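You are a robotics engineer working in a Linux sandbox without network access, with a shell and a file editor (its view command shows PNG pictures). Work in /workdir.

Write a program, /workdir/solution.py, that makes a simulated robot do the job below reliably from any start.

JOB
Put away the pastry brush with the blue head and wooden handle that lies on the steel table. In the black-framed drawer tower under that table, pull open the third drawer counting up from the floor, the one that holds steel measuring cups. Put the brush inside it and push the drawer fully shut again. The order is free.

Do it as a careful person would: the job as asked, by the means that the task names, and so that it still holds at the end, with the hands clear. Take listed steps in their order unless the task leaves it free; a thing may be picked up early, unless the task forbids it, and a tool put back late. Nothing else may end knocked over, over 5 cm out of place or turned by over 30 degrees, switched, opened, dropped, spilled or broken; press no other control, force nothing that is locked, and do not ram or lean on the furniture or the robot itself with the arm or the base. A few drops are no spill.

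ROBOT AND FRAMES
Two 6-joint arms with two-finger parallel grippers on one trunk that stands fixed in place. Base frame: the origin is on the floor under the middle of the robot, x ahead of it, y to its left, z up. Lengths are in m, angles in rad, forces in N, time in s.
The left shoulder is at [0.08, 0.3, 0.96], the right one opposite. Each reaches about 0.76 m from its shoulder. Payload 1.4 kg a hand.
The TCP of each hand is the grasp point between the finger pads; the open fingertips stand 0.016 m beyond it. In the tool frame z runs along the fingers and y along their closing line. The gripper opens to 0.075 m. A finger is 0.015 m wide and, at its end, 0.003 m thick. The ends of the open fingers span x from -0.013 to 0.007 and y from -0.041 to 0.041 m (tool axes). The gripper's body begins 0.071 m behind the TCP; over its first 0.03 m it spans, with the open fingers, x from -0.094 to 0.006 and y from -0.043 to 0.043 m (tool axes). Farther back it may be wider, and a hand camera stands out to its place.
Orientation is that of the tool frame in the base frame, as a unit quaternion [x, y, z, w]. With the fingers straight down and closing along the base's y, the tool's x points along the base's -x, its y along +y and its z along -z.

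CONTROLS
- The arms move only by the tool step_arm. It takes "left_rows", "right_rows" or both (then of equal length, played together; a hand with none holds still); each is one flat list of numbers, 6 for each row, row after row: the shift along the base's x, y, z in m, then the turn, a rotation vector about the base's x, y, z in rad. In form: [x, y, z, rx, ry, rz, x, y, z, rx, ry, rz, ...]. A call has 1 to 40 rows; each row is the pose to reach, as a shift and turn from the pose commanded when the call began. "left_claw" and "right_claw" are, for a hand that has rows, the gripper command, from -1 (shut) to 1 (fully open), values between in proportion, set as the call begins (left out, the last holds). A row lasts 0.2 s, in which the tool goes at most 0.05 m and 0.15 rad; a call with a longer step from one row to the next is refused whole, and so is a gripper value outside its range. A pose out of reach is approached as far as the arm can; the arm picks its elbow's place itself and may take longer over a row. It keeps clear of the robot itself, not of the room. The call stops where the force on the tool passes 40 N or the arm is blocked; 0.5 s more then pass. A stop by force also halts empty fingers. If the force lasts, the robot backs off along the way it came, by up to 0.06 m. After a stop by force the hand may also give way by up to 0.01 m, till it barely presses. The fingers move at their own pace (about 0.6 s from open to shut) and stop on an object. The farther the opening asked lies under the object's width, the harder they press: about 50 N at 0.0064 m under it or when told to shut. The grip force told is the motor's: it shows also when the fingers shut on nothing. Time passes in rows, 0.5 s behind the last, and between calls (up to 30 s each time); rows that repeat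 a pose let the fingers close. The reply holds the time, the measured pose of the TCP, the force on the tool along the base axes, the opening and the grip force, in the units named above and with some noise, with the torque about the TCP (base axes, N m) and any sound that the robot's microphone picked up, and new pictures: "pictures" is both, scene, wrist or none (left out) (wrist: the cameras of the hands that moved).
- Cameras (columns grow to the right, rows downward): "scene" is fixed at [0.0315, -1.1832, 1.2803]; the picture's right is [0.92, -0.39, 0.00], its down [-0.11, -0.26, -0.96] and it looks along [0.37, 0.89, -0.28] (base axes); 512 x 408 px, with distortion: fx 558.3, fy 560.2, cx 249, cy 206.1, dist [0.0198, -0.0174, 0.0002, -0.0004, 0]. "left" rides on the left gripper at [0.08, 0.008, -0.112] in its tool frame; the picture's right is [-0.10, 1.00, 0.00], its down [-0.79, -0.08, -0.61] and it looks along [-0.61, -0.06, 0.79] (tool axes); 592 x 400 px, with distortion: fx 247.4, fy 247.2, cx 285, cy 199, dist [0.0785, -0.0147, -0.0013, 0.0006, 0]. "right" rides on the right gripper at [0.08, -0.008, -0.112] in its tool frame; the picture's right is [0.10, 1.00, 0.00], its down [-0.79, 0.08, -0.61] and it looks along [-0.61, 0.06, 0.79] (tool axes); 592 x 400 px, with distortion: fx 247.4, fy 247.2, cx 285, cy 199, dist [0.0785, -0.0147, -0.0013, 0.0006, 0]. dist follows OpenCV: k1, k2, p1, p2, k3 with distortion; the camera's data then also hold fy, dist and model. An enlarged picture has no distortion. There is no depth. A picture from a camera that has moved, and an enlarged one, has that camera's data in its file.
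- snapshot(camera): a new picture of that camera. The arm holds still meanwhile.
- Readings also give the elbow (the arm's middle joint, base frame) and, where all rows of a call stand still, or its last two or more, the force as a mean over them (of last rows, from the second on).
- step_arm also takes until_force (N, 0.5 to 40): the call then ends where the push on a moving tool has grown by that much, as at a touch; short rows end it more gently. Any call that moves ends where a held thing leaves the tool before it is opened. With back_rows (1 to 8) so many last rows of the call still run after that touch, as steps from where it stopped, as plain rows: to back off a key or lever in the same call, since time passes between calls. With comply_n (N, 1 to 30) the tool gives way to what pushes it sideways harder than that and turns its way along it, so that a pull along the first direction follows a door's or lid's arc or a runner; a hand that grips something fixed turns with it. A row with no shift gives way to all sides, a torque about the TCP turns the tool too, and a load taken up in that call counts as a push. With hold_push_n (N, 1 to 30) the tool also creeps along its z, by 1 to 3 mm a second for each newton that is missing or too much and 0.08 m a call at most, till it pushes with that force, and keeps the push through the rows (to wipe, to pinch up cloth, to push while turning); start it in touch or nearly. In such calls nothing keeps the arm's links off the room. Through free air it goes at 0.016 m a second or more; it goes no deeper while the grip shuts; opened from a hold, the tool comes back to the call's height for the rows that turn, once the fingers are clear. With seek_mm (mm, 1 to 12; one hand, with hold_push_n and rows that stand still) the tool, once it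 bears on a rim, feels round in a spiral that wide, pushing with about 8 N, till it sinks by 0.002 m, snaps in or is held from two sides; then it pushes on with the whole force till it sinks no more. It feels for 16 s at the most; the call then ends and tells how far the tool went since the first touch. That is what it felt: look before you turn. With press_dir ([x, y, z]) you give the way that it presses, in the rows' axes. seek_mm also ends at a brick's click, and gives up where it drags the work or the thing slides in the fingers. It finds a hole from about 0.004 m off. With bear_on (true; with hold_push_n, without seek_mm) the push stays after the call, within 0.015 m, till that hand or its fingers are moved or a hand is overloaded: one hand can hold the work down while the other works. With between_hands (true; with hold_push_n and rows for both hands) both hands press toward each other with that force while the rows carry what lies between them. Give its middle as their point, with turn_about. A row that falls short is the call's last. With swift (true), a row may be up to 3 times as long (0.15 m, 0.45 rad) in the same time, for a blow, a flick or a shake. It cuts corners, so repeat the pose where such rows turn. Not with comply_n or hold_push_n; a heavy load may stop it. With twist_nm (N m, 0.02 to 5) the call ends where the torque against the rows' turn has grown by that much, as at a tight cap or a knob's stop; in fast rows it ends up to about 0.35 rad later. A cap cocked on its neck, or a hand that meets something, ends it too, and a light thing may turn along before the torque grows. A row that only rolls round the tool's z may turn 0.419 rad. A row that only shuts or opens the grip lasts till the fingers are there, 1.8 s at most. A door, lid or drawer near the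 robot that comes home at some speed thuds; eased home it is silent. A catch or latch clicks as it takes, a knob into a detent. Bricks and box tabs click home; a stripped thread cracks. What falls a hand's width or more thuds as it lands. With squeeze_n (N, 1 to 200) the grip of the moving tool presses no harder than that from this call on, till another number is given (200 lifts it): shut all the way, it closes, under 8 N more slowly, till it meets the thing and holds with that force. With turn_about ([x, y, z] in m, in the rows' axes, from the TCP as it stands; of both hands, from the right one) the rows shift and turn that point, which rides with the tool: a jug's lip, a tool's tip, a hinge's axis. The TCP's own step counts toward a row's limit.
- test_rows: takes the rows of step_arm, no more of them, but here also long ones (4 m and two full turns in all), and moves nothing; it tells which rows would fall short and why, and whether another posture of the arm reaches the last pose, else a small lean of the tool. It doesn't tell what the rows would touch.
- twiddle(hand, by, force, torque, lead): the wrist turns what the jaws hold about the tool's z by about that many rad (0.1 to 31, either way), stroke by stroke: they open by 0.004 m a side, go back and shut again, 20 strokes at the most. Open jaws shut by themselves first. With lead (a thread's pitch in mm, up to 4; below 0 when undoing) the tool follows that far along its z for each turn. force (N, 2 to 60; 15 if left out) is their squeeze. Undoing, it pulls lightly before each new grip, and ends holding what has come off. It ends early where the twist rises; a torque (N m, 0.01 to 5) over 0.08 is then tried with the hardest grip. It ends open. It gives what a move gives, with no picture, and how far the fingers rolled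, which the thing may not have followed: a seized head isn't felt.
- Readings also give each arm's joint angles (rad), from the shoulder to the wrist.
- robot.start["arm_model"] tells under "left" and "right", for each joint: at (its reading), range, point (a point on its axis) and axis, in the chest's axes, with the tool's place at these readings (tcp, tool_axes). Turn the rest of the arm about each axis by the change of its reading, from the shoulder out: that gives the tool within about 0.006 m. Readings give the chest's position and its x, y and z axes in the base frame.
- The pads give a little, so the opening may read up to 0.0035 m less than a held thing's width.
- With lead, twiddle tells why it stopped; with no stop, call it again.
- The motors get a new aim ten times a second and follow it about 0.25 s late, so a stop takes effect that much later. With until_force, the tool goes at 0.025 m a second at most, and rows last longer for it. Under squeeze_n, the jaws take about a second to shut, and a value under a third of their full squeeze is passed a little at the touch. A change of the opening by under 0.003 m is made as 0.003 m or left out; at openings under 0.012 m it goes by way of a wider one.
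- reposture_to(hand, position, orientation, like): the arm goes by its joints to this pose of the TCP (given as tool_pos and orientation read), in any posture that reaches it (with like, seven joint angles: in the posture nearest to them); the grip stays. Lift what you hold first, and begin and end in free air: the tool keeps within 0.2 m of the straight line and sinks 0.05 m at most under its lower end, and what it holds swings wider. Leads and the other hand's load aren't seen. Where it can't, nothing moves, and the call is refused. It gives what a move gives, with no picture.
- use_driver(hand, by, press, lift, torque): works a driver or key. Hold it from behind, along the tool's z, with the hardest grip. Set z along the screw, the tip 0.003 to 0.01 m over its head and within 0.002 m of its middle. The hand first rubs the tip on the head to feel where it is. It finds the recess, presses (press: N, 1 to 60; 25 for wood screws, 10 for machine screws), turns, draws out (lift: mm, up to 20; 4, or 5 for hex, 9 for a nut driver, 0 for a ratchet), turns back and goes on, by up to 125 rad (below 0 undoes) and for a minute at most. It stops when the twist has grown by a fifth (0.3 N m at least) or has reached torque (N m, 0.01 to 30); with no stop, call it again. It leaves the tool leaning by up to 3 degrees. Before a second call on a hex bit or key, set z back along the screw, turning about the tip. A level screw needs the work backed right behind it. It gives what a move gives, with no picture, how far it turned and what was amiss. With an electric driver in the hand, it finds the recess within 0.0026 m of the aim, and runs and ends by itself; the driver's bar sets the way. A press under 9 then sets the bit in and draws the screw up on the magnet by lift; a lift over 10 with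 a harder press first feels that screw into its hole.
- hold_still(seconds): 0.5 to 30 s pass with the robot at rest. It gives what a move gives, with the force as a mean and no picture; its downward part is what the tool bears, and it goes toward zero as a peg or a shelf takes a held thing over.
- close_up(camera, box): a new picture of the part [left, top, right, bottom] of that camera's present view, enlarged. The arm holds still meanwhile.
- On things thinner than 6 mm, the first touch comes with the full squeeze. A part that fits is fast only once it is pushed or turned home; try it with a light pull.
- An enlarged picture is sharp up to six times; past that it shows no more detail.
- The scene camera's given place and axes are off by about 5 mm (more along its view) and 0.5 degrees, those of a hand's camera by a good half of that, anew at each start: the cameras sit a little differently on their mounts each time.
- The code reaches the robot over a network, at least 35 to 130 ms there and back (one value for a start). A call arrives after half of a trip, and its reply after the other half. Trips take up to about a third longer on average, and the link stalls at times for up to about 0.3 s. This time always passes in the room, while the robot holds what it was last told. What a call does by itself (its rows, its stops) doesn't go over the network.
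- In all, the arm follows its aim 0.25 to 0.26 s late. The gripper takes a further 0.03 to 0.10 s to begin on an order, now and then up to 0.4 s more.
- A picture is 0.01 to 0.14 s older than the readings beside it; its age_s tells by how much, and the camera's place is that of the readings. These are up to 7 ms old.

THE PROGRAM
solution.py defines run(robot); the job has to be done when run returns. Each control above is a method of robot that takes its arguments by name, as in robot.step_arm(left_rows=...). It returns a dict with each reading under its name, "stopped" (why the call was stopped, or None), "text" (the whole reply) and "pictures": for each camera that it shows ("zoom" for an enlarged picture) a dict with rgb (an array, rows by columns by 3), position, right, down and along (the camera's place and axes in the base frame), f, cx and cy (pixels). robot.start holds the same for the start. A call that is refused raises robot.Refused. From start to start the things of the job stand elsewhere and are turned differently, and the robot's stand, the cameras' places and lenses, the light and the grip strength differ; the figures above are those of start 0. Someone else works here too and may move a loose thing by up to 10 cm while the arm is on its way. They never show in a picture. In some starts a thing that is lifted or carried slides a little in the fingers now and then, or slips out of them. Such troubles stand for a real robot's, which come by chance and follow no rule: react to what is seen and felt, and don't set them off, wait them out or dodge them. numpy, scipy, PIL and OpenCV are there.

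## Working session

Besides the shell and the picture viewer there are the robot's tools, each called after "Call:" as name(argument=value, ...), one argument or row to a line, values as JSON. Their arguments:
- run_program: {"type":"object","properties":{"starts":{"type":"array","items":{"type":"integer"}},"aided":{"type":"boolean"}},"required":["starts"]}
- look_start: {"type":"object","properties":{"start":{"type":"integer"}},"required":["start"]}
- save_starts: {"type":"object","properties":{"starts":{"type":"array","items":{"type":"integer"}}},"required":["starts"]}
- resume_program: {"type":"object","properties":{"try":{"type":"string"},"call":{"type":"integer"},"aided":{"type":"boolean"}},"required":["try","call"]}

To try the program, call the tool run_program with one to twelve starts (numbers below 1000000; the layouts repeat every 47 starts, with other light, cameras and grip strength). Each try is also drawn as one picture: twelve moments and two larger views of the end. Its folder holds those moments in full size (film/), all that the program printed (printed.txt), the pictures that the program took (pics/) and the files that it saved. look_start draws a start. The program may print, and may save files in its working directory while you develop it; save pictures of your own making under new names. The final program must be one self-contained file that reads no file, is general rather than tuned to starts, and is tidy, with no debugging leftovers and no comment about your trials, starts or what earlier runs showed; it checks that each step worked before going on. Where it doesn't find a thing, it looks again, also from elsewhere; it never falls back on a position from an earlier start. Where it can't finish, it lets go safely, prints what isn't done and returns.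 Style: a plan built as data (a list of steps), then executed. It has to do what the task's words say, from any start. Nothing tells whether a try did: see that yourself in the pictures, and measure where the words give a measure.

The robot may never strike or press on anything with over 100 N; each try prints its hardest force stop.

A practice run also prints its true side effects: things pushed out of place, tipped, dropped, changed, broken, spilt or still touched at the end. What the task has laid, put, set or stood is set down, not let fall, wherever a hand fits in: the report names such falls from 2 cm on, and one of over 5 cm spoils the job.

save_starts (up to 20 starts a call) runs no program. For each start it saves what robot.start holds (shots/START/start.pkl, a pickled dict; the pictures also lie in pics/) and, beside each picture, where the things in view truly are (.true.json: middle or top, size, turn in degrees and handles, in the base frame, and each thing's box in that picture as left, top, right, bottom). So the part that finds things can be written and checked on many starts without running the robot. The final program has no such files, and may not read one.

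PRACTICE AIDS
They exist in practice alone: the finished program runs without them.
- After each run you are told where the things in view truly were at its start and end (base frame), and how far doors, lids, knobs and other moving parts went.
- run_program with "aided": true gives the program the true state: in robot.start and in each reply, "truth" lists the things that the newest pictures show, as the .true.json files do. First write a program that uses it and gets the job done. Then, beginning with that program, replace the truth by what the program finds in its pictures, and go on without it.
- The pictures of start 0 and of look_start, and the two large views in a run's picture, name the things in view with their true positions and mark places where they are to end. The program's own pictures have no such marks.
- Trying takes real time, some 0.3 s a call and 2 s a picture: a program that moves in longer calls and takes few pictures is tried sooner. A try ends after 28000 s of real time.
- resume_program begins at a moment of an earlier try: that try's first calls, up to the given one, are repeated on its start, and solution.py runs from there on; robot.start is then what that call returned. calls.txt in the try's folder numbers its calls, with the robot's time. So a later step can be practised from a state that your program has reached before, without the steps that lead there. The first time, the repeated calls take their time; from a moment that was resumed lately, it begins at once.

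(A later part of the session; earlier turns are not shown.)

```bash
cd /workdir; ls; ls src tools old; wc -l src/*; cp -r src old/src_019; cat src/g_motion.py src/h_drawer.py
```

```text
__pycache__
exp1.py
exp2.py
exp3.py
exp4.py
exp5.py
exp6.py
exp7.py
exp8.py
exp9.py
old
pics
runs
shots
solution.py
src
start0
tools
view
old:
solution_015.py
src_012
src_013
src_015

src:
a_base.py
b_view.py
c_tower.py
d_brush.py
e_cups.py
f_arm.py
g_motion.py
h_drawer.py
i_grips.py
j_fetch.py
k_place.py
l_plan.py

tools:
aik.py
ba.py
ba2.py
ba3.py
ba4.py
build.sh
bv.pkl
bviews.py
calls.py
cam.py
dev.py
dv.pkl
dv2.pkl
dviews.py
e1.py
ed.py
held.pkl
held.py
kin.py
land.pkl
mont.py
notes.py
pics.py
pl.pkl
pullplan.py
q.py
rec.py
show.py
t_aim.py
t_aim2.py
t_along.py
t_arm.py
t_brush.py
t_cov.py
t_cups.py
t_dec.py
t_dv.py
t_err.py
t_hand.py
t_held.py
t_land.py
t_list.py
t_pl.py
t_pl2.py
t_place.py
t_reach.py
t_rect.py
t_route.py
t_stroke.py
t_stroke2.py
t_tower.py
t_tune.py
tab.py
xlib.py
  126 src/a_base.py
  111 src/b_view.py
  129 src/c_tower.py
  105 src/d_brush.py
   40 src/e_cups.py
  145 src/f_arm.py
  295 src/g_motion.py
  193 src/h_drawer.py
  100 src/i_grips.py
  229 src/j_fetch.py
   80 src/k_place.py
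   60 src/l_plan.py
 1613 total


# ---------------------------------------------------------------- moving

FULL_OPENING = 0.075
JOINT_LAG = np.array([0.004, 0.011, 0.006, 0.006, 0.006, 0.005])   # how far friction holds a joint back
OFFSET_SPREAD = np.radians([1.0, 1.5, 2.0, 2.5, 2.0, 4.0])         # how far a joint may be from its reading
FAST, SLOW = 0.035, 0.005                                          # m a row
PALM = palm_balls()


def joint_line(a, b, step=0.04):
    return np.linspace(a, b, int(np.abs(b - a).max() / step) + 2)


def pose_line(a, b, count=12):
    share = np.linspace(0, 1, count)[:, None] * a.step_to(b)
    return Pose(a.p + share[:, :3], turn(share[:, 3:]) @ a.R)


class Arm:
    """One arm. Postures q are joint readings; poses are true ones in the tower's frame."""

    def __init__(self, rig, hand):
        self.rig, self.hand = rig, hand
        self.chain = Chain(rig.robot.start, hand)
        self.offsets = np.zeros(6)
        self.grip = None     # while it holds the brush: the tool's pose in the brush's frame
        self.read(rig.robot.start)
        self.home = self.aim = self.q
        self.view = View(rig.robot.start["pictures"][hand], self.reading, self.opening)

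    def read(self, reply):
        self.reading = Pose(reply[self.hand + "_tool_pos"],
                            Rotation.from_quat(reply[self.hand + "_orientation"]).as_matrix())
        self.q = self.chain.joints(self.reading)
        self.opening = reply[self.hand + "_gripper_width"]
        self.force = np.array(reply[self.hand + "_ft_force"]) @ self.rig.tower.R  #dbg

    def tool(self, q=None):
        return self.rig.tower.inverse() @ self.chain.tool((self.q if q is None else q) + self.offsets)

    def base(self):
        return (self.rig.tower.inverse() @ Pose(self.chain.base)).p

    def posture(self, tool):
        return self.chain.joints(self.rig.tower @ tool) - self.offsets

    def raised(self, tool, height):
        """The pose lifted: straight up, or somewhat toward the shoulder where the arm is nearly stretched."""
        slant = np.interp(self.posture(tool)[2], [0.8, 1.3], [0.45, 0])
        return tool.shifted(height * (EZ + slant * unit((self.base() - tool.p) * [1, 1, 0])))

    def slack(self, q):
        return np.minimum(self.chain.slack(q), self.chain.slack(q + self.offsets * np.eye(6)[2]))

    def hand_balls(self):
        """Balls that cover the palm, the fingers and what they hold, in tool axes."""
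        held = [] if self.grip is None else [carried(self.grip.inverse(), brush_balls())]
        return np.vstack([PALM, finger_balls(self.opening)[::2], *held])

    def body_gap(self, q, boxes):
        """How clear the arm and the palm stay of these boxes, the robot's trunk and the joints' limits."""
        return self._gap(q, self.chain.balls(q + self.offsets, PALM), boxes)

    def _gap(self, q, balls, boxes):
        return np.minimum.reduce([box_distance(carried(self.rig.tower.inverse(), balls), boxes),
                                  box_distance(balls, TRUNK) - 0.005, 0.4 * self.slack(q)])

    def gauge(self):
        """A function that tells for postures how clear the whole arm and its load stay of everything."""
        boxes, hand = self.rig.obstacles(), self.hand_balls()
        other = next(arm for arm in self.rig.arms if arm is not self)
        theirs = other.chain.balls(other.q + other.offsets, other.hand_balls()[::2])

        def gap(q):
            balls = self.chain.balls(q + self.offsets, hand)
            mine = balls[:, ::2, None]
            apart = np.linalg.norm(mine[..., :3] - theirs[:, :3], axis=-1) - mine[..., 3] - theirs[:, 3]
            ahead = balls[:, WRIST_BALL, 0] - self.chain.base[0]
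            return np.minimum.reduce([self._gap(q, balls, boxes), apart.min((1, 2)) - 0.03, ahead - 0.06])

        return gap

    def route(self, goal):
        """Postures to pass on a short free way to the goal. Only near its ends may it be narrow."""
        ends, chance, gap = np.array([self.q, goal]), self.rig.chance, self.gauge()
        end_places, end_gaps = self.tool(ends).p, gap(ends)

        def clear(q):
            away = np.linalg.norm(self.tool(q).p[:, None] - end_places, axis=-1)
            return gap(q) >= np.minimum((end_gaps - 0.006 + 0.08 * away).min(1), 0.035)

        def free(*postures):
            line = np.vstack([joint_line(a, b) for a, b in zip(postures, postures[1:])])
            return clear(line[2::5]).all() and clear(line).all()

        def link(tree, via):
            nearest = sorted(tree, key=lambda branch: np.abs(branch[-1] - via).sum() + 0.3 * len(branch))[:3]
            return next((branch for branch in nearest if free(branch[-1], via)), None)

        def taut(route):
            for share in chance.random(60):
                k = 1 + int(share * (len(route) - 2))
                before, after = route[k - 1], route[k + 1]
                via = route[k] + 0.8 * chance.random(6) ** 2 * ((before + after) / 2 - route[k])
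                if free(before, after):
                    del route[k]
                elif free(before, via, after):
                    route[k] = via
            return route[1:]

        if free(self.q, goal):
            return [goal]
        trees = [[self.q]], [[goal]]
        vias = (self.q + (goal - self.q) * chance.uniform(-0.2, 1.2, (2000, 1)).clip(0, 1)
                + np.linspace(0.1, 0.7, 2000)[:, None] * chance.normal(size=(2000, 6)))
        for via in (via for batch in np.split(vias, 40) for via in batch[clear(batch)]):
            links = [link(tree, via) for tree in trees]
            if all(links):
                return taut(links[0] + [via] + links[1][::-1])
            for tree, branch in zip(trees, links):
                if branch:
                    tree.append(branch + [via])
        raise Trouble(f"the {self.hand} arm finds no free way")

    def step(self, aims, **options):
        """One call of step_arm, with a row for each of these postures."""
        origin = self.chain.tool(self.aim)
        rows = [float(number) for q in aims for number in origin.step_to(self.chain.tool(q))]
        reply = self.rig.robot.step_arm(**{self.hand + "_rows": rows}, **options)
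        self.read(reply)
        self.aim = self.q if reply["stopped"] else aims[-1]
        if self.grip is not None and (self.opening < 0.008 or "left the tool" in (reply["stopped"] or "")):
            self.grip = None
            raise Slip(self)
        return reply

    def play(self, postures, pace):
        """Go through these postures, easing in and out and leading each joint by its lag.

        Gives why it stopped, or None.
        """
        fine = np.vstack([joint_line(a, b, 0.002) for a, b in zip([self.q, *postures], postures)])
        lead = np.clip(self.aim - self.q, -2 * JOINT_LAG, 2 * JOINT_LAG)
        aims = list(joint_line(self.aim, self.q + lead, 0.002))
        for q, move in zip(fine, np.diff(fine, axis=0, prepend=fine[:1])):
            lead = lead + np.sign(move) * np.clip(JOINT_LAG - np.sign(move) * lead, 0, 3 * np.abs(move))
            aims.append(q + lead)
        poses = self.chain.tool(np.array(aims))
        turns = np.linalg.norm(turn_of(poses.R[1:] @ np.swapaxes(poses.R[:-1], 1, 2)), axis=1)
        effort = np.maximum(np.linalg.norm(np.diff(poses.p, axis=0), axis=1) / pace, turns / min(0.11, 8 * pace))
        done = np.r_[0, np.cumsum(effort + 1e-9)]
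        sizes = np.r_[0.5, np.ones(int(done[-1])), 0.5, 0.25, 0]
        marks = np.cumsum(sizes) / sizes.sum() * done[-1]
        rows = np.stack([np.interp(marks, done, joint) for joint in np.transpose(aims)], 1)
        for first in range(0, len(rows), 40):
            stopped = self.step(rows[first:first + 40])["stopped"]
            if stopped:
                return stopped
        return None

    def travel(self, goal):
        """Go to a posture by a free way."""
        stopped = self.play(self.route(goal), FAST)
        if stopped or np.abs(self.q - goal).max() > 0.2:
            raise Trouble(stopped or f"the {self.hand} arm fell short of its goal")

    def slide_to(self, tool, pace=SLOW):
        """Move the tool in a straight line. Gives why it stopped, or None."""
        return self.play(self.posture(pose_line(self.tool(), tool))[1:], pace)

    def glide(self, tool, pace=SLOW):
        """Move the tool in a straight line, where nothing should stop it."""
        stopped = self.slide_to(tool, pace)
        if stopped:
            raise Trouble(stopped)

    def feel_to(self, tool):
        """Creep toward a pose in short steps, till the hand is there or gets no farther.

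        The force readings are no guide here: the joints' friction alone can feel like a touch.
        """
        stalls = 0
        for _ in range(30):
            step = self.tool().step_to(tool)
            distance = np.linalg.norm(step[:3])
            share = min(0.004 / distance, 1)
            stopped = self.slide_to(self.tool().nudged(share * step), 0.003)
            stalls = stalls + 1 if np.linalg.norm(self.tool().p - tool.p) > distance - 0.001 else 0
            print('  feel', self.tool().step_to(tool) * np.repeat([1000, 57.3], 3), self.force, (stopped or '')[:70], trued(self.rig))  #dbg
            if stopped or share == 1 or stalls == 2:
                return

    def settle(self, tool):
        """Go to a pose in free air and correct what the joints' friction leaves over."""
        for within in (0.0015, 0.0015, 0.002, 0.003, 0.003):
            self.glide(tool, 2 * SLOW)
            if np.linalg.norm(self.tool().p - tool.p) < within:
                return

    def set_jaws(self, opening):
        """Open or shut the fingers while the arm stands still."""
        claw = float(np.clip(2 * opening / FULL_OPENING - 1, -1, 1))
        self.step([self.aim] * 3, **{self.hand + "_claw": claw})

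    def look(self):
        reply = self.step([self.aim], pictures="wrist")
        self.view = View(reply["pictures"][self.hand], self.reading, self.opening)
        return self.view

    def sees(self, tools, points):
        """Which of these points the camera has in view from each of these poses."""
        local = tools.inverse().place(points)
        ahead = (local - self.view.mount.p) @ self.view.mount.R[:, 2] > 0.05
        return ahead & self.view.shows(self.view.project(local, Pose(np.zeros(3))))

    def survey(self, points, distances, count, hidden=None, steep=0.3):
        """Bring the camera to up to count places from which it sees these points, those least seen first."""
        self.rig.call_on(self)
        self.set_jaws(FULL_OPENING)
        middle = points.mean(0)
        heading = self.posture(Pose(middle, euler("Y", np.pi)))[0] - self.rig.tower.yaw
        yaw, pitch, roll, distance = grid(heading + np.radians([-30, -15, 0, 15, 30]), np.radians(range(30, 106, 12)),
                                          np.radians(range(-90, 91, 30)), distances)
        behind = -self.view.mount.p - distance[:, None] * unit(np.array([-0.33, 0, 1]))
        tools = Pose(middle, euler("ZYZ", yaw, np.pi / 2 + pitch, roll)) @ Pose(behind)
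        postures = self.posture(tools)
        usable = self.slack(postures) > 0.1
        usable[usable] = self.gauge()(postures[usable]) > 0.04
        tools, postures, distance = tools[usable], postures[usable], distance[usable]
        seen = self.sees(tools, points)
        eyes = (tools @ self.view.mount).p
        if hidden:
            seen &= ~np.array([hidden(points, eye) for eye in eyes], bool).reshape(seen.shape)
        merit = steep * unit(eyes - middle)[:, 2] - 0.6 * distance
        wanted = np.ones(len(points))
        for _ in range(min(count, len(postures))):
            best = np.argmax(seen @ wanted / wanted.sum() + merit - 0.03 * np.abs(postures - self.q).sum(1))
            wanted[seen[best]] *= 0.3
            merit -= 0.5 * (np.linalg.norm(eyes - eyes[best], axis=1) < 0.08)
            self.travel(postures[best])
            yield


class Rig:
    """The robot, and what it has found out about the room."""

    def __init__(self, robot):
        self.robot, self.chance = robot, np.random.default_rng(0)
        self.tower = Pose(3 * EX)   # in the base frame; far off till it is seen
        self.sightings = []
        self.slide = 0.0            # how far the third drawer stands out
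        self.cups = None            # circles on the open drawer's floor
        self.spots = None           # where the brush could lie beside them
        self.room = {}              # for each hand and carrying grip, its room to spare in the drawer
        self.brush = None           # its pose where it was last seen on the table
        self.taken_at = None        # the tool's pose where it last pinched the brush
        self.stowed = False         # whether it was seen lying in the drawer
        self.arms = [Arm(self, hand) for hand in SIDE]

    def obstacles(self):
        return np.vstack([fixed_boxes(), drawer_block(self.slide), [bar_box(THIRD, self.slide)]])

    def nearest_first(self, points):
        return sorted(self.arms, key=lambda arm: np.linalg.norm(arm.base() - points.mean(0)))

    def call_on(self, worker):
        """Send every other arm back to where it began."""
        for arm in self.arms:
            if arm is not worker and np.abs(arm.q - arm.home).max() > 0.08:
                arm.travel(arm.home)

    def sighted(self, arm, tool):
        """Note the true pose that a picture gave, and fit the tower's place and the joints' offsets anew."""
        if not self.sightings:
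            yaw = (arm.reading @ tool.inverse()).yaw
            self.tower = flat_pose(*(arm.reading.p - euler("Z", yaw) @ tool.p)[:2], 0, yaw)
        far = np.linalg.norm((tool @ arm.view.mount).p - [0, 0, 0.6])
        self.sightings.append((arm, arm.q, tool, np.repeat([0.001 + 0.03 * far ** 2, 0.005 + 0.04 * far ** 2], 3)))
        before = self.tower

        def unpack(x):
            return flat_pose(*(before.p[:2] + x[:2]), 0, before.yaw + x[2]), dict(zip(self.arms, (x[3:9], x[9:])))

        def misfit(x):
            tower, offsets = unpack(x)
            seen = [(tower.inverse() @ a.chain.tool(q + offsets[a])).step_to(pose) / doubt
                    for a, q, pose, doubt in self.sightings]
            tips = [(a.chain.tool(a.home + offsets[a]).p - a.chain.tool(a.home).p) / 0.004 for a in self.arms]
            return np.concatenate(seen + tips)

        self.tower, offsets = unpack(solve(misfit, np.zeros(15), np.r_[1, 1, 1, OFFSET_SPREAD, OFFSET_SPREAD], 1, 8))
        for a in self.arms:
            a.offsets = offsets[a]


# ---------------------------------------------------------------- working the drawer

PULL, OPEN_ENOUGH, SHUT_ENOUGH = 0.278, 0.24, 0.005
BAR_LEGS = [[[-BAR_OUT, y - BAR_RADIUS, BAR_HEIGHTS[THIRD] - BAR_RADIUS],
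             [0, y + BAR_RADIUS, BAR_HEIGHTS[THIRD] + BAR_RADIUS]] for y in (-0.07, 0.07)]

# Where the hand may meet the shut drawer, with which point (tool axes), and how far the fingers are open.
Hold = namedtuple("Hold", "spots contact opening")
BY_BAR = Hold([np.array([-BAR_OUT, y, BAR_HEIGHTS[THIRD]]) for y in (-0.05, -0.04, -0.025, 0, 0.025, 0.04, 0.05)],
              np.array([-0.002, 0, 0.005]), 0.032)
BY_FRONT = Hold([np.array([0, y, z]) for y in (-0.115, 0.115) for z in (0.565, 0.59)], np.array([0, 0, 0.018]), 0.002)


class Stroke:
    """An arm's way along the drawer's travel. The hand pitches down as it comes out from under the table."""

    def __init__(self, arm, hold, spot, facing, skew, pitches):
        self.arm, self.hold, self.spot = arm, hold, spot
        self.facing, self.skew, self.pitches = facing, skew, pitches

    def tool(self, slide, off=0):
        """The tool's pose at the drawer when that is so far out; with off = 1, drawn back from it."""
        share = np.clip(slide / PULL, 0, 1)
        pitch = self.pitches[0] + (self.pitches[1] - self.pitches[0]) * share
        axes = euler("YZ", pitch, self.skew) @ np.c_[EY, EZ, EX] @ euler("Z", np.pi * self.facing)
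        contact = self.hold.contact + np.multiply.outer(off * (0.06 - 0.025 * share), EZ)
        return Pose(self.spot - np.multiply.outer(slide, EX), axes) @ Pose(-contact)

    def slide(self):
        """How far out the drawer is, if the hand is at its spot."""
        return self.spot[0] - (self.arm.tool() @ Pose(self.hold.contact)).p[0]


def plan_stroke(rig, hold, first, last, least_gap):
    """The stroke between two slides that keeps clearest of the furniture and the joints' limits, or None."""
    slides, offs = np.r_[first, np.linspace(first, last, 7), last], np.r_[1, np.zeros(7), 1]
    pitches = np.radians(np.arange(10, 76, 5))
    inner, outer = grid(np.arange(len(pitches)), np.arange(len(pitches)))
    profiles = np.rint(inner[:, None] + np.outer(outer - inner, np.clip(slides / PULL, 0, 1))).astype(int)
    awkward = 0.01 * pitches[inner] + 0.004 * np.abs(pitches[outer] - pitches[inner])
    fingers, shut_fingers = finger_balls(hold.opening), finger_balls(0.01)
    fingers = fingers[fingers[:, 2] < -0.008]
    best, best_score = None, -1
    for arm, spot, facing, skew in product(rig.arms, hold.spots, (0, 1), np.radians(np.arange(-45, 46, 4.5))):
        tools = Stroke(arm, hold, spot, facing, skew, [pitches[:, None]] * 2).tool(slides, offs)
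        q = arm.posture(tools)
        if (arm.slack(q) > 0).any(0).all():
            with_drawer = tools.shifted(np.outer(slides, EX))
            gaps = np.minimum.reduce([
                arm.body_gap(q, fixed_boxes()), box_distance(carried(tools, fingers), fixed_boxes()) + 0.012,
                box_distance(carried(with_drawer, PALM), [bar_box(THIRD), *drawer_block(0)]) + 0.012,
                4 * box_distance(carried(with_drawer, fingers), drawer_block(0)) + 0.015,
                3 * box_distance(carried(with_drawer, shut_fingers), BAR_LEGS) + 0.015])
            gaps = np.minimum(gaps[profiles, np.arange(len(slides))].min(1), 0.04)
            scores = np.where(gaps > least_gap, gaps - awkward - 0.01 * abs(skew) - 0.02 * abs(spot[1]), -1)
            k = np.argmax(scores)
            if scores[k] > best_score:
                best, best_score = Stroke(arm, hold, spot, facing, skew, pitches[[inner[k], outer[k]]]), scores[k]
                rig.dbg = gaps[k]  #dbg
    if best: print('stroke', best.arm.hand, best.spot, best.facing, np.degrees(best.skew), np.degrees(best.pitches), round(rig.dbg, 3))  #dbg
    return best


def sight_tower(arm, slide_doubt=1e-4, cups=()):
    """Look at the tower from where the hand is, and note how far the third drawer stands out.

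    Gives the pose in which the tower appears to this hand, or None.
    """
    view, rig = arm.look(), arm.rig
    guesses = [(rig.slide, 1), (rig.slide, 2)]
    if slide_doubt > 0.005:
        guesses += [(slide, 1) for slide in np.arange(0, PULL, 0.02)]
    fits = []
    for slide, scale in guesses:
        fits.append(fit_tower(view, arm.tool(), slide, np.r_[[0.01 * scale] * 3, [0.04] * 3, slide_doubt],
                              [20, 14] * (scale - 1) + [14, 10, 8, 6, 4, 3, 2], cups))
        if fits[-1].share > 0.78:
            break
    else:
        fits += search_tower(view) if rig.slide == 0 else []
    fit = max(fits, key=lambda fit: fit.share * min(fit.count, 60))
    print('  sight', arm.hand, len(fits), fit.count, round(fit.share, 2), round(fit.slide, 4), arm.tool().step_to(fit.tool) * np.repeat([1000, 57.3], 3))  #dbg
    note(arm, 'tower', None, fit=(fit.tool.p, fit.tool.R), fslide=fit.slide, count=fit.count, share=fit.share)  #dbg
    if fit.count < 30 or fit.share < (0.6 if len(cups) else 0.7):
        return None
    rig.sighted(arm, fit.tool)
    if slide_doubt > 0.001:
        rig.slide = max(fit.slide, 0)
    return arm.tool() @ fit.tool.inverse()


def find_tower(rig):
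    """Find the tower from where the hands are, then see it from near by with each, to learn their joints' offsets."""
    for roll, arm in product((0, 0.6, -0.6), rig.arms):
        if roll and rig.sightings:
            break
        if roll:
            arm.play([arm.home + [0, 0, 0, 0, 0, roll]], FAST)
        for fit in search_tower(arm.look() if roll else arm.view):
            rig.sighted(arm, fit.tool)
    if not rig.sightings:
        raise Trouble("no drawer tower is to be seen")
    points = front_edges(np.array([-0.3, 0, 0.8]))[:, 2:5]
    points = points[points[:, 2] > 0.28][::4]

    def hidden(points, eye):
        return behind_table(points, eye) | (unit(points - eye)[:, 0] < 0.45)

    for arm in rig.arms:
        seen = 0
        for _ in arm.survey(points, [0.28, 0.34, 0.4], 4, hidden):
            seen += sight_tower(arm) is not None
            if seen == 2:
                break
    if len(rig.sightings) < 3:
        raise Trouble("the tower is not to be made out from near by")


def look_into_drawer(rig):
    """Look down at the third drawer from one place after another. Yields each view with the tool's true pose."""
    x, y = grid(np.linspace(0.02, 0.2, 5), np.linspace(-0.13, 0.13, 6))
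    points = np.c_[x - max(rig.slide, OPEN_ENOUGH), y, 0 * x + 0.54]
    for arm in rig.nearest_first(points):
        for _ in arm.survey(points, [0.26, 0.32, 0.38], 2, steep=0.6):
            tower = sight_tower(arm, 0.01)
            if tower is not None:
                yield arm.view, tower.inverse() @ arm.tool()


def approach(stroke):
    """Bring the hand before its spot on the drawer."""
    if stroke is None:
        raise Trouble("neither arm can follow the drawer's travel")
    arm, rig = stroke.arm, stroke.arm.rig
    rig.call_on(arm)
    arm.set_jaws(stroke.hold.opening)
    arm.travel(arm.posture(stroke.tool(rig.slide + 0.012 * (stroke.hold is BY_FRONT), 1)))
    return arm


def let_go(stroke):
    """Open the fingers if they are on the bar, and draw the hand back from the drawer."""
    arm = stroke.arm
    arm.set_jaws(stroke.hold.opening)
    arm.slide_to(arm.tool().backed(0.035), 0.01)


def take_bar(stroke):
    """Grip the bar from just before it. Gives the pose in which the tower appears to the hand that holds it."""
    arm, rig = stroke.arm, stroke.arm.rig
    tower = sight_tower(arm, 0.01 if rig.slide else 0.0001)
    if tower is None and rig.slide < 0.05:
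        raise Trouble("the drawer's bar is not to be made out from close by")
    tower = tower or Pose(np.zeros(3))
    grip = tower @ stroke.tool(rig.slide)
    arm.settle(grip.backed(0.025))
    arm.feel_to(grip.backed(-0.003))
    arm.set_jaws(0)
    print(' gripped', arm.opening, arm.tool().step_to(grip) * 1000, arm.force)  #dbg
    if not 0.006 < arm.opening < 0.017:
        let_go(stroke)
        raise Trouble("the fingers missed the bar")
    return tower.shifted(arm.tool().p - grip.p)


def open_drawer(rig):
    stroke = plan_stroke(rig, BY_BAR, rig.slide, PULL, 0)
    arm = approach(stroke)
    tower = take_bar(stroke)
    before = stroke.slide()
    arm.play(arm.posture(tower @ stroke.tool(np.linspace(rig.slide, PULL, 27)[1:])), 0.014)
    rig.slide += stroke.slide() - before
    print(' pulled', rig.slide, arm.opening, arm.force)  #dbg
    let_go(stroke)


def shut_drawer(rig):
    """Push the drawer till it stops, by its front or else by its bar, and look whether it is flush."""
    stroke = plan_stroke(rig, BY_FRONT, rig.slide, 0, 0.018) or plan_stroke(rig, BY_BAR, rig.slide, 0, 0)
    arm = approach(stroke)
    tower = take_bar(stroke) if stroke.hold is BY_BAR else Pose(np.zeros(3))
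    way = np.linspace(rig.slide + 0.01 * (stroke.hold is BY_FRONT), 0.024, 25)
    if not arm.play(arm.posture(tower @ stroke.tool(way)), 0.012):
        arm.feel_to(tower @ stroke.tool(-0.035))
    rig.slide = max(stroke.slide(), 0)
    let_go(stroke)
    arm.glide(stroke.tool(rig.slide + 0.005, 1), 0.012)
    if sight_tower(arm, 0.01) is None and next(look_into_drawer(rig), None) is None:
        raise Trouble("the drawer's front is not to be made out")
    if rig.slide > SHUT_ENOUGH:
        raise Trouble(f"the drawer still stands out by {rig.slide:.3f} m")
```

```bash
cd /workdir; cat src/a_base.py src/b_view.py src/c_tower.py
```

```text
"""Put the pastry brush into the third drawer of the tower and shut the drawer.

The arms' readings are off by up to a centimetre and several degrees, so every close move
is aimed from a hand picture: a model of the tower, the brush or the open drawer is fitted
to the picture, which tells where the hand truly is relative to that thing.

Places are given in the tower's frame: origin on the floor under the middle of its front,
x into the tower, y to its left, z up.
"""
from collections import namedtuple
from itertools import combinations, product

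import cv2
import numpy as np
from scipy.ndimage import map_coordinates
from scipy.spatial.transform import Rotation

EX, EY, EZ = np.eye(3)
SIDE = {"left": 1, "right": -1}

# The furniture's measures (m).
FRONT_HALF, FRAME_HALF, FRAME_PROUD = 0.153, 0.1575, 0.004
FRONT_SPANS = [(0.049, 0.266), (0.2925, 0.488), (0.5145, 0.620), (0.6465, 0.7155), (0.7413, 0.810)]
BAR_HEIGHTS = [0.235, 0.458, 0.590, 0.685, 0.780]
BAR_OUT, BAR_RADIUS, BAR_HALF = 0.024, 0.005, 0.075
THIRD = 2
DRAWER_FLOOR, DRAWER_RIM, DRAWER_WALL = 0.518, 0.615, 0.006
TABLE_TOP, TABLE_UNDER, TABLE_FRONT, TABLE_RIGHT, TABLE_LEFT = 0.90, 0.845, -0.143, -0.325, 0.44


class Trouble(Exception):
    """A step did not work; the message says what was seen or felt."""


class Slip(Trouble):
    """The brush left this arm's fingers."""

    def __init__(self, arm):
        super().__init__("the brush slipped out of the fingers")
        self.arm = arm


# ---------------------------------------------------------------- geometry

def turn(vector):
    return Rotation.from_rotvec(vector).as_matrix()


def turn_of(matrix):
    return Rotation.from_matrix(matrix).as_rotvec()


def euler(order, *angles):
    """Rotation matrices from intrinsic turns; the angles broadcast against each other."""
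    angles = np.stack(np.broadcast_arrays(*angles), -1).astype(float)
    flat = Rotation.from_euler(order, angles.reshape(-1, len(order))).as_matrix()
    return flat.reshape(angles.shape[:-1] + (3, 3))


def unit(v):
    return v / (np.linalg.norm(v, axis=-1, keepdims=True) + 1e-12)


def wrap(angle):
    return (angle + np.pi) % (2 * np.pi) - np.pi


def grid(*axes):
    return [a.ravel() for a in np.meshgrid(*axes, indexing="ij")]


class Pose:
    """A place p and axes R, or a whole array of them."""

    def __init__(self, p, R=np.eye(3)):
        self.p, self.R = np.asarray(p, float), np.asarray(R, float)
        if self.p.shape[:-1] != self.R.shape[:-2]:
            self.p, self.R = np.broadcast_arrays(self.p[..., None], self.R)
            self.p = self.p[..., 0]

    def __matmul__(self, other):
        return Pose(self.p + (self.R @ other.p[..., None])[..., 0], self.R @ other.R)

    def __getitem__(self, index):
        return Pose(self.p[index], self.R[index])

    def inverse(self):
        R = np.swapaxes(self.R, -1, -2)
        return Pose(-(R @ self.p[..., None])[..., 0], R)

    def place(self, points):
        return points @ np.swapaxes(self.R, -1, -2) + self.p[..., None, :]

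    def shifted(self, shift):
        return Pose(self.p + shift, self.R)

    def backed(self, distance):
        return Pose(self.p - distance * self.R[..., 2], self.R)

    def nudged(self, step):
        """Shifted by step[:3] and turned about its own place by step[3:6]."""
        return Pose(self.p + step[:3], turn(step[3:6]) @ self.R)

    def step_to(self, other):
        return np.r_[other.p - self.p, turn_of(other.R @ self.R.T)]

    @property
    def yaw(self):
        return np.arctan2(self.R[..., 1, 0], self.R[..., 0, 0])


def flat_pose(x, y, z, yaw):
    return Pose(np.stack(np.broadcast_arrays(x, y, z), -1), euler("Z", yaw))


def solve(misfit, x, spread, soft, rounds=3):
    """Robust least squares; spread is how far each unknown is expected to lie from zero."""
    x, spread = np.array(x, float), np.asarray(spread, float)
    for _ in range(rounds):
        r = misfit(x)
        J = np.stack([(misfit(x + 1e-5 * e) - r) / 1e-5 for e in np.eye(len(x))], 1)
        weight = 1 / (soft ** 2 + r ** 2)
        normal = J.T @ (J * weight[:, None]) + np.diag(spread ** -2.0)
        x -= np.linalg.solve(normal, J.T @ (weight * r) + x / spread ** 2)
    return x


# ---------------------------------------------------------------- pictures

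FINGER = np.array([  # tool x, distance from the pad, tool z
    [0.007, 0, 0.016], [0.007, 0.003, 0.016], [-0.008, 0, 0.016], [-0.008, 0.003, 0.016],
    [0.004, 0, -0.058], [0.004, 0.026, -0.056], [-0.062, 0, -0.040], [-0.094, 0, -0.058],
    [-0.094, 0.026, -0.058], [0.004, 0.026, -0.071], [-0.094, 0.026, -0.071]])
RAIL = np.stack(grid([-0.094, 0.006], [-0.043, 0.043], [-0.066, -0.095]), 1)


def finger(side, opening):
    return (FINGER + [0, opening / 2, 0]) * [1, side, 1]


class View:
    """A picture, its lens, and where its camera sits on the hand."""

    def __init__(self, picture, tool, opening):
        self.rgb = np.asarray(picture["rgb"])
        self.focal = np.array([picture["f"], picture.get("fy", picture["f"])])
        self.centre = np.array([picture["cx"], picture["cy"]])
        self.dist = np.array(picture.get("dist", np.zeros(5)), float)
        axes = np.c_[picture["right"], picture["down"], picture["along"]]
        camera = Pose(picture["position"], Rotation.from_matrix(axes).as_matrix())
        self.tool, self.opening, self.mount = tool, opening, tool.inverse() @ camera
        smooth = cv2.GaussianBlur(self.rgb.astype(np.float32), (0, 0), 0.7)
        self.grey, self.warmth = smooth.mean(2), smooth[..., 0] - smooth[..., 2]
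        self.tint = cv2.GaussianBlur(self.warmth / (self.grey + 20), (0, 0), 1.0)
        self.tint -= np.median(self.tint)
        self.free = self._beside_gripper()

    def _beside_gripper(self):
        covered = np.zeros(self.grey.shape, np.uint8)
        fingers = [finger(s, self.opening) for s in (1, -1)]
        for part in fingers + [np.vstack([RAIL] + [f[-2:] for f in fingers])]:
            hull = cv2.convexHull(self.project(part, Pose(np.zeros(3))).astype(np.int32))
            cv2.fillConvexPoly(covered, hull, 1)
        return cv2.dilate(covered, cv2.getStructuringElement(cv2.MORPH_ELLIPSE, (15, 15))) == 0

    def project(self, points, tool):
        camera = tool @ self.mount
        q = (points - camera.p) @ camera.R
        depth = np.maximum(q[..., 2], 1e-3)
        x, y = q[..., 0] / depth, q[..., 1] / depth
        r2 = np.minimum(x * x + y * y, 3.0)
        k1, k2, p1, p2, k3 = self.dist
        gain = 1 + r2 * (k1 + r2 * (k2 + r2 * k3))
        bent = np.stack([x * gain + 2 * p1 * x * y + p2 * (r2 + 2 * x * x),
                         y * gain + p1 * (r2 + 2 * y * y) + 2 * p2 * x * y], -1)
        return bent * self.focal + self.centre

    def on_level(self, pixels, tool, height):
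        """Where the rays through these pixels meet a level plane (nan if they never do)."""
        camera = tool @ self.mount
        lens = np.array([[self.focal[0], 0, self.centre[0]], [0, self.focal[1], self.centre[1]], [0, 0, 1]])
        plain = cv2.undistortPoints(np.asarray(pixels, float).reshape(-1, 1, 2), lens, self.dist)[:, 0]
        rays = np.c_[plain, np.ones(len(plain))] @ camera.R.T
        length = (height - camera.p[2]) / rays[:, 2]
        return camera.p + rays * np.where(length > 0, length, np.nan)[:, None]

    def shows(self, pixels):
        """Which pixels lie in the picture and beside the gripper."""
        rows, columns = self.free.shape
        u, v = pixels[..., 0], pixels[..., 1]
        inside = (u > 2) & (u < columns - 3) & (v > 2) & (v < rows - 3)
        return inside & self.free[np.clip(v, 0, rows - 1).astype(int), np.clip(u, 0, columns - 1).astype(int)]

    @staticmethod
    def sample(image, pixels):
        return map_coordinates(image, [pixels[..., 1], pixels[..., 0]], order=1, mode="nearest")

    def edges(self, image, outline, tool, reach):
        """Look across each outline point for the steepest fall of image, going outward.

        An outline is (points, directions along it, directions outward). Gives the pixels
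        found, the outward normals in the picture and the height of each fall.
        """
        points, along, outward = outline
        at = self.project(points, tool)
        tangent = unit(self.project(points + 1e-4 * along, tool) - at)
        normal = np.c_[-tangent[:, 1], tangent[:, 0]]
        normal *= np.sign(np.sum(normal * (self.project(points + 1e-4 * outward, tool) - at), 1))[:, None]
        steps = np.arange(-reach - 1, reach + 1.01, 0.25)
        values = self.sample(image, at[:, None] + steps[:, None] * normal[:, None])
        fall = values[:, :-8] - values[:, 8:]
        best = np.argmax(fall * (1 - 0.3 * (steps[4:-4] / reach) ** 2), 1)
        height = fall[np.arange(len(at)), best] * (best > 0) * (best < fall.shape[1] - 1)
        return at + steps[best + 4][:, None] * normal, normal, height


def track(view, image, model, x, spread, reaches, least):
    """Fit unknowns x so that an outline lies on the picture's edges.

    model(x) gives (tool pose, outline, which points should show). Gives the fitted x and,
    for each point, whether it should show and whether it lies on an edge.
    """
    for reach in reaches:
        tool, outline, open_to_view = model(x)
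        found, normal, height = view.edges(image, outline, tool, reach)
        expected = open_to_view & view.shows(view.project(outline[0], tool))
        used = expected & (height > least) & view.shows(found)

        def misfit(y):
            moved_tool, moved, _ = model(y)
            return np.sum((view.project(moved[0][used], moved_tool) - found[used]) * normal[used], 1)

        x = solve(misfit, x, spread, max(0.8, reach / 3), 2)
    fits = used.copy()
    fits[used] = np.abs(misfit(x)) < 1.5
    return x, expected, fits


# ---------------------------------------------------------------- the tower

# The tool's true pose, how far the third drawer stands out, and the number and share of edge points that fit.
TowerFit = namedtuple("TowerFit", "tool slide count share")


def front_edges(eye):
    """Rows (drawer, whether it slides with it, point, along, outward) for the white fronts and their bars.

    Above a front and on its near side the white reaches to the black frame.
    """
    rows = []
    for k, (low, high) in enumerate(FRONT_SPANS):
        for y in np.linspace(-0.135, 0.135, 19):
            rows += [(k, 1, 0, y, low, *EY, *-EZ), (k, 0, 0, y, high, *EY, *EZ)]
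        for side in (1, -1):
            near = side * eye[1] > FRONT_HALF
            x, y = (-FRAME_PROUD, side * FRAME_HALF) if near else (0, side * FRONT_HALF)
            rows += [(k, not near, x, y, z, *EZ, *side * EY) for z in np.arange(low + 0.015, high - 0.012, 0.012)]
            bar = np.array([-BAR_OUT, 0, BAR_HEIGHTS[k]])
            across = side * unit(np.cross(EY, bar - eye))
            rows += [(k, 1, *(bar + BAR_RADIUS * across + y * EY), *EY, *-across)
                     for y in np.linspace(-0.055, 0.055, 9)]
    return np.array(rows, float)


def drawer_edges(eye, slide):
    """The same rows for the silhouette of the third drawer where it stands out; all but its rim is rounded."""
    low, high = np.array([-0.002, -FRONT_HALF, FRONT_SPANS[THIRD][0]]), np.array([slide, FRONT_HALF, DRAWER_RIM])
    faces = [(-EX, low), (EY, high), (-EY, low), (EZ, high), (-EZ, low)]
    eye, rows = eye + slide * EX, []
    for (a, on_a), (b, on_b) in combinations(faces, 2):
        along = np.abs(np.cross(a, b))
        if along.any() and ((eye - on_a) @ a > 0) != ((eye - on_b) @ b > 0):
            corner = np.abs(a) * on_a + np.abs(b) * on_b
            normal = unit(np.cross(along, corner - eye))
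            normal *= np.sign(normal @ (a + b))
            corner += (0 if (a + b)[2] > 0 else 0.005) * (normal - a - b)
            rows += [(THIRD, 1, *(corner + s * along), *along, *normal)
                     for s in np.arange(low @ along + 0.02, high @ along - 0.02, 0.012)]
    return np.array(rows, float).reshape(-1, 11)


def cup_edges(eye, slide, cups):
    """The same rows for the silhouettes of the cups' bowls in the open drawer."""
    rows = []
    for (x, y, radius), angle in product(cups, np.radians(range(0, 360, 18))):
        if radius == CUP_RADIUS:
            out = np.array([np.cos(angle), np.sin(angle), 0])
            radius, z = (CUP_FOOT, DRAWER_FLOOR) if out @ (eye - [x, y, 0]) > radius else (radius, CUP_TOP)
            point = [x, y, z] + radius * out
            if not any(hidden_by(wall, point, eye) for wall in drawer_walls(slide)):
                rows.append((THIRD, 1, *(point + slide * EX), *np.cross(EZ, out), *-out))
    return np.array(rows, float).reshape(-1, 11)


def hidden_by(box, points, eye):
    """Which points a box (low corner, high corner) hides from the eye."""
    shares = np.array([(corner - eye) / (points - eye + 1e-9) for corner in box])
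    return np.maximum(shares.min(0).max(-1), 0) < np.minimum(shares.max(0).min(-1), 0.99)


def behind_table(points, eye):
    return hidden_by(table_boxes()[0], points, eye)


def fit_tower(view, guess, slide, spread, reaches, cups=()):
    """Refine a guess of the tool's pose and the drawer's slide; spread is for those seven numbers."""
    eye = (guess @ view.mount).p
    rows = front_edges(eye)
    if slide > 0.05:
        rows = rows[(rows[:, 0] != THIRD) & ~hidden_by(drawer_block(slide)[0], rows[:, 2:5], eye)]
        rows = np.vstack([rows, drawer_edges(eye, slide), cup_edges(eye, slide, cups)])
    points, along, outward = rows[:, 2:5], rows[:, 5:8], rows[:, 8:]
    pulled = np.outer((rows[:, 0] == THIRD) * rows[:, 1], -EX)
    shown = ~behind_table(points + slide * pulled, eye)
    is_bar = points[:, 0] < -0.01
    least = np.where(is_bar, 0.05, 0.12) * np.percentile(view.grey, 97)

    def model(x):
        return guess.nudged(x), (points + (slide + x[6]) * pulled, along, outward), shown

    x, expected, fits = track(view, view.grey, model, np.zeros(7), spread, reaches, least)
    count = fits[~is_bar].sum()
    return TowerFit(guess.nudged(x), slide + x[6], count, count / max(expected[~is_bar].sum(), 1))


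def bright_quadrangles(view):
    """The corners of bright four-sided patches that lie wholly in view."""
    found = []
    for share in (0.45, 0.6, 0.75):
        bright = (view.grey > share * np.percentile(view.grey, 99)).astype(np.uint8)
        for contour in cv2.findContours(bright, cv2.RETR_EXTERNAL, cv2.CHAIN_APPROX_SIMPLE)[0]:
            hull = cv2.convexHull(contour)
            corners = cv2.approxPolyDP(hull, 0.025 * cv2.arcLength(hull, True), True)[:, 0].astype(float)
            if (len(corners) == 4 and cv2.contourArea(contour) > max(300, 0.75 * cv2.contourArea(hull))
                    and view.shows(corners).all()
                    and all(np.linalg.norm(corners.mean(0) - c.mean(0)) > 4 for c in found)):
                found.append(corners)
    return found


def search_tower(view):
    """Try each bright patch as each drawer front; gives a list of the best fit, if there is one."""
    fits = []
    for corners in bright_quadrangles(view):
        for low, high in FRONT_SPANS:
            front = np.array([[0, FRONT_HALF, low], [0, -FRONT_HALF, low],
                              [0, -FRONT_HALF, high], [0, FRONT_HALF, high]])
            for pixels in (np.roll(c, k, 0) for c in (corners, corners[::-1]) for k in range(4)):
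                rough = view.on_level(pixels, view.tool, front[:, 2])
                across = (rough[0] + rough[3] - rough[1] - rough[2]) / 2
                if not (across[1] > 0.05 and 0.2 < np.linalg.norm(across) < 0.45
                        and np.linalg.norm((rough[0] + rough[1] - rough[2] - rough[3])[:2]) < 0.2):
                    continue
                middle = rough.mean(0)
                start = flat_pose(*middle[:2], 0, np.arctan2(-across[0], across[1])).inverse() @ view.tool
                x = solve(lambda x: (view.project(front, start.nudged(x)) - pixels).ravel(),
                          np.zeros(6), [0.2, 0.2, 0.01, 0.05, 0.05, 0.5], 2.0, 6)
                if np.abs(view.project(front, start.nudged(x)) - pixels).max() > 6:
                    continue
                fit = fit_tower(view, start.nudged(x), 0, [0.05, 0.05, 0.01, 0.05, 0.05, 0.1, 1e-4],
                                (8, 6, 4, 3, 2))
                tilt, rise = np.linalg.norm(fit.tool.R[2] - view.tool.R[2]), fit.tool.p[2] - view.tool.p[2]
                if fit.count > 70 and fit.share > 0.55 and tilt < 0.2 and abs(rise) < 0.04:
                    fits.append(fit)
    return sorted(fits, key=lambda fit: fit.count)[-1:]
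```

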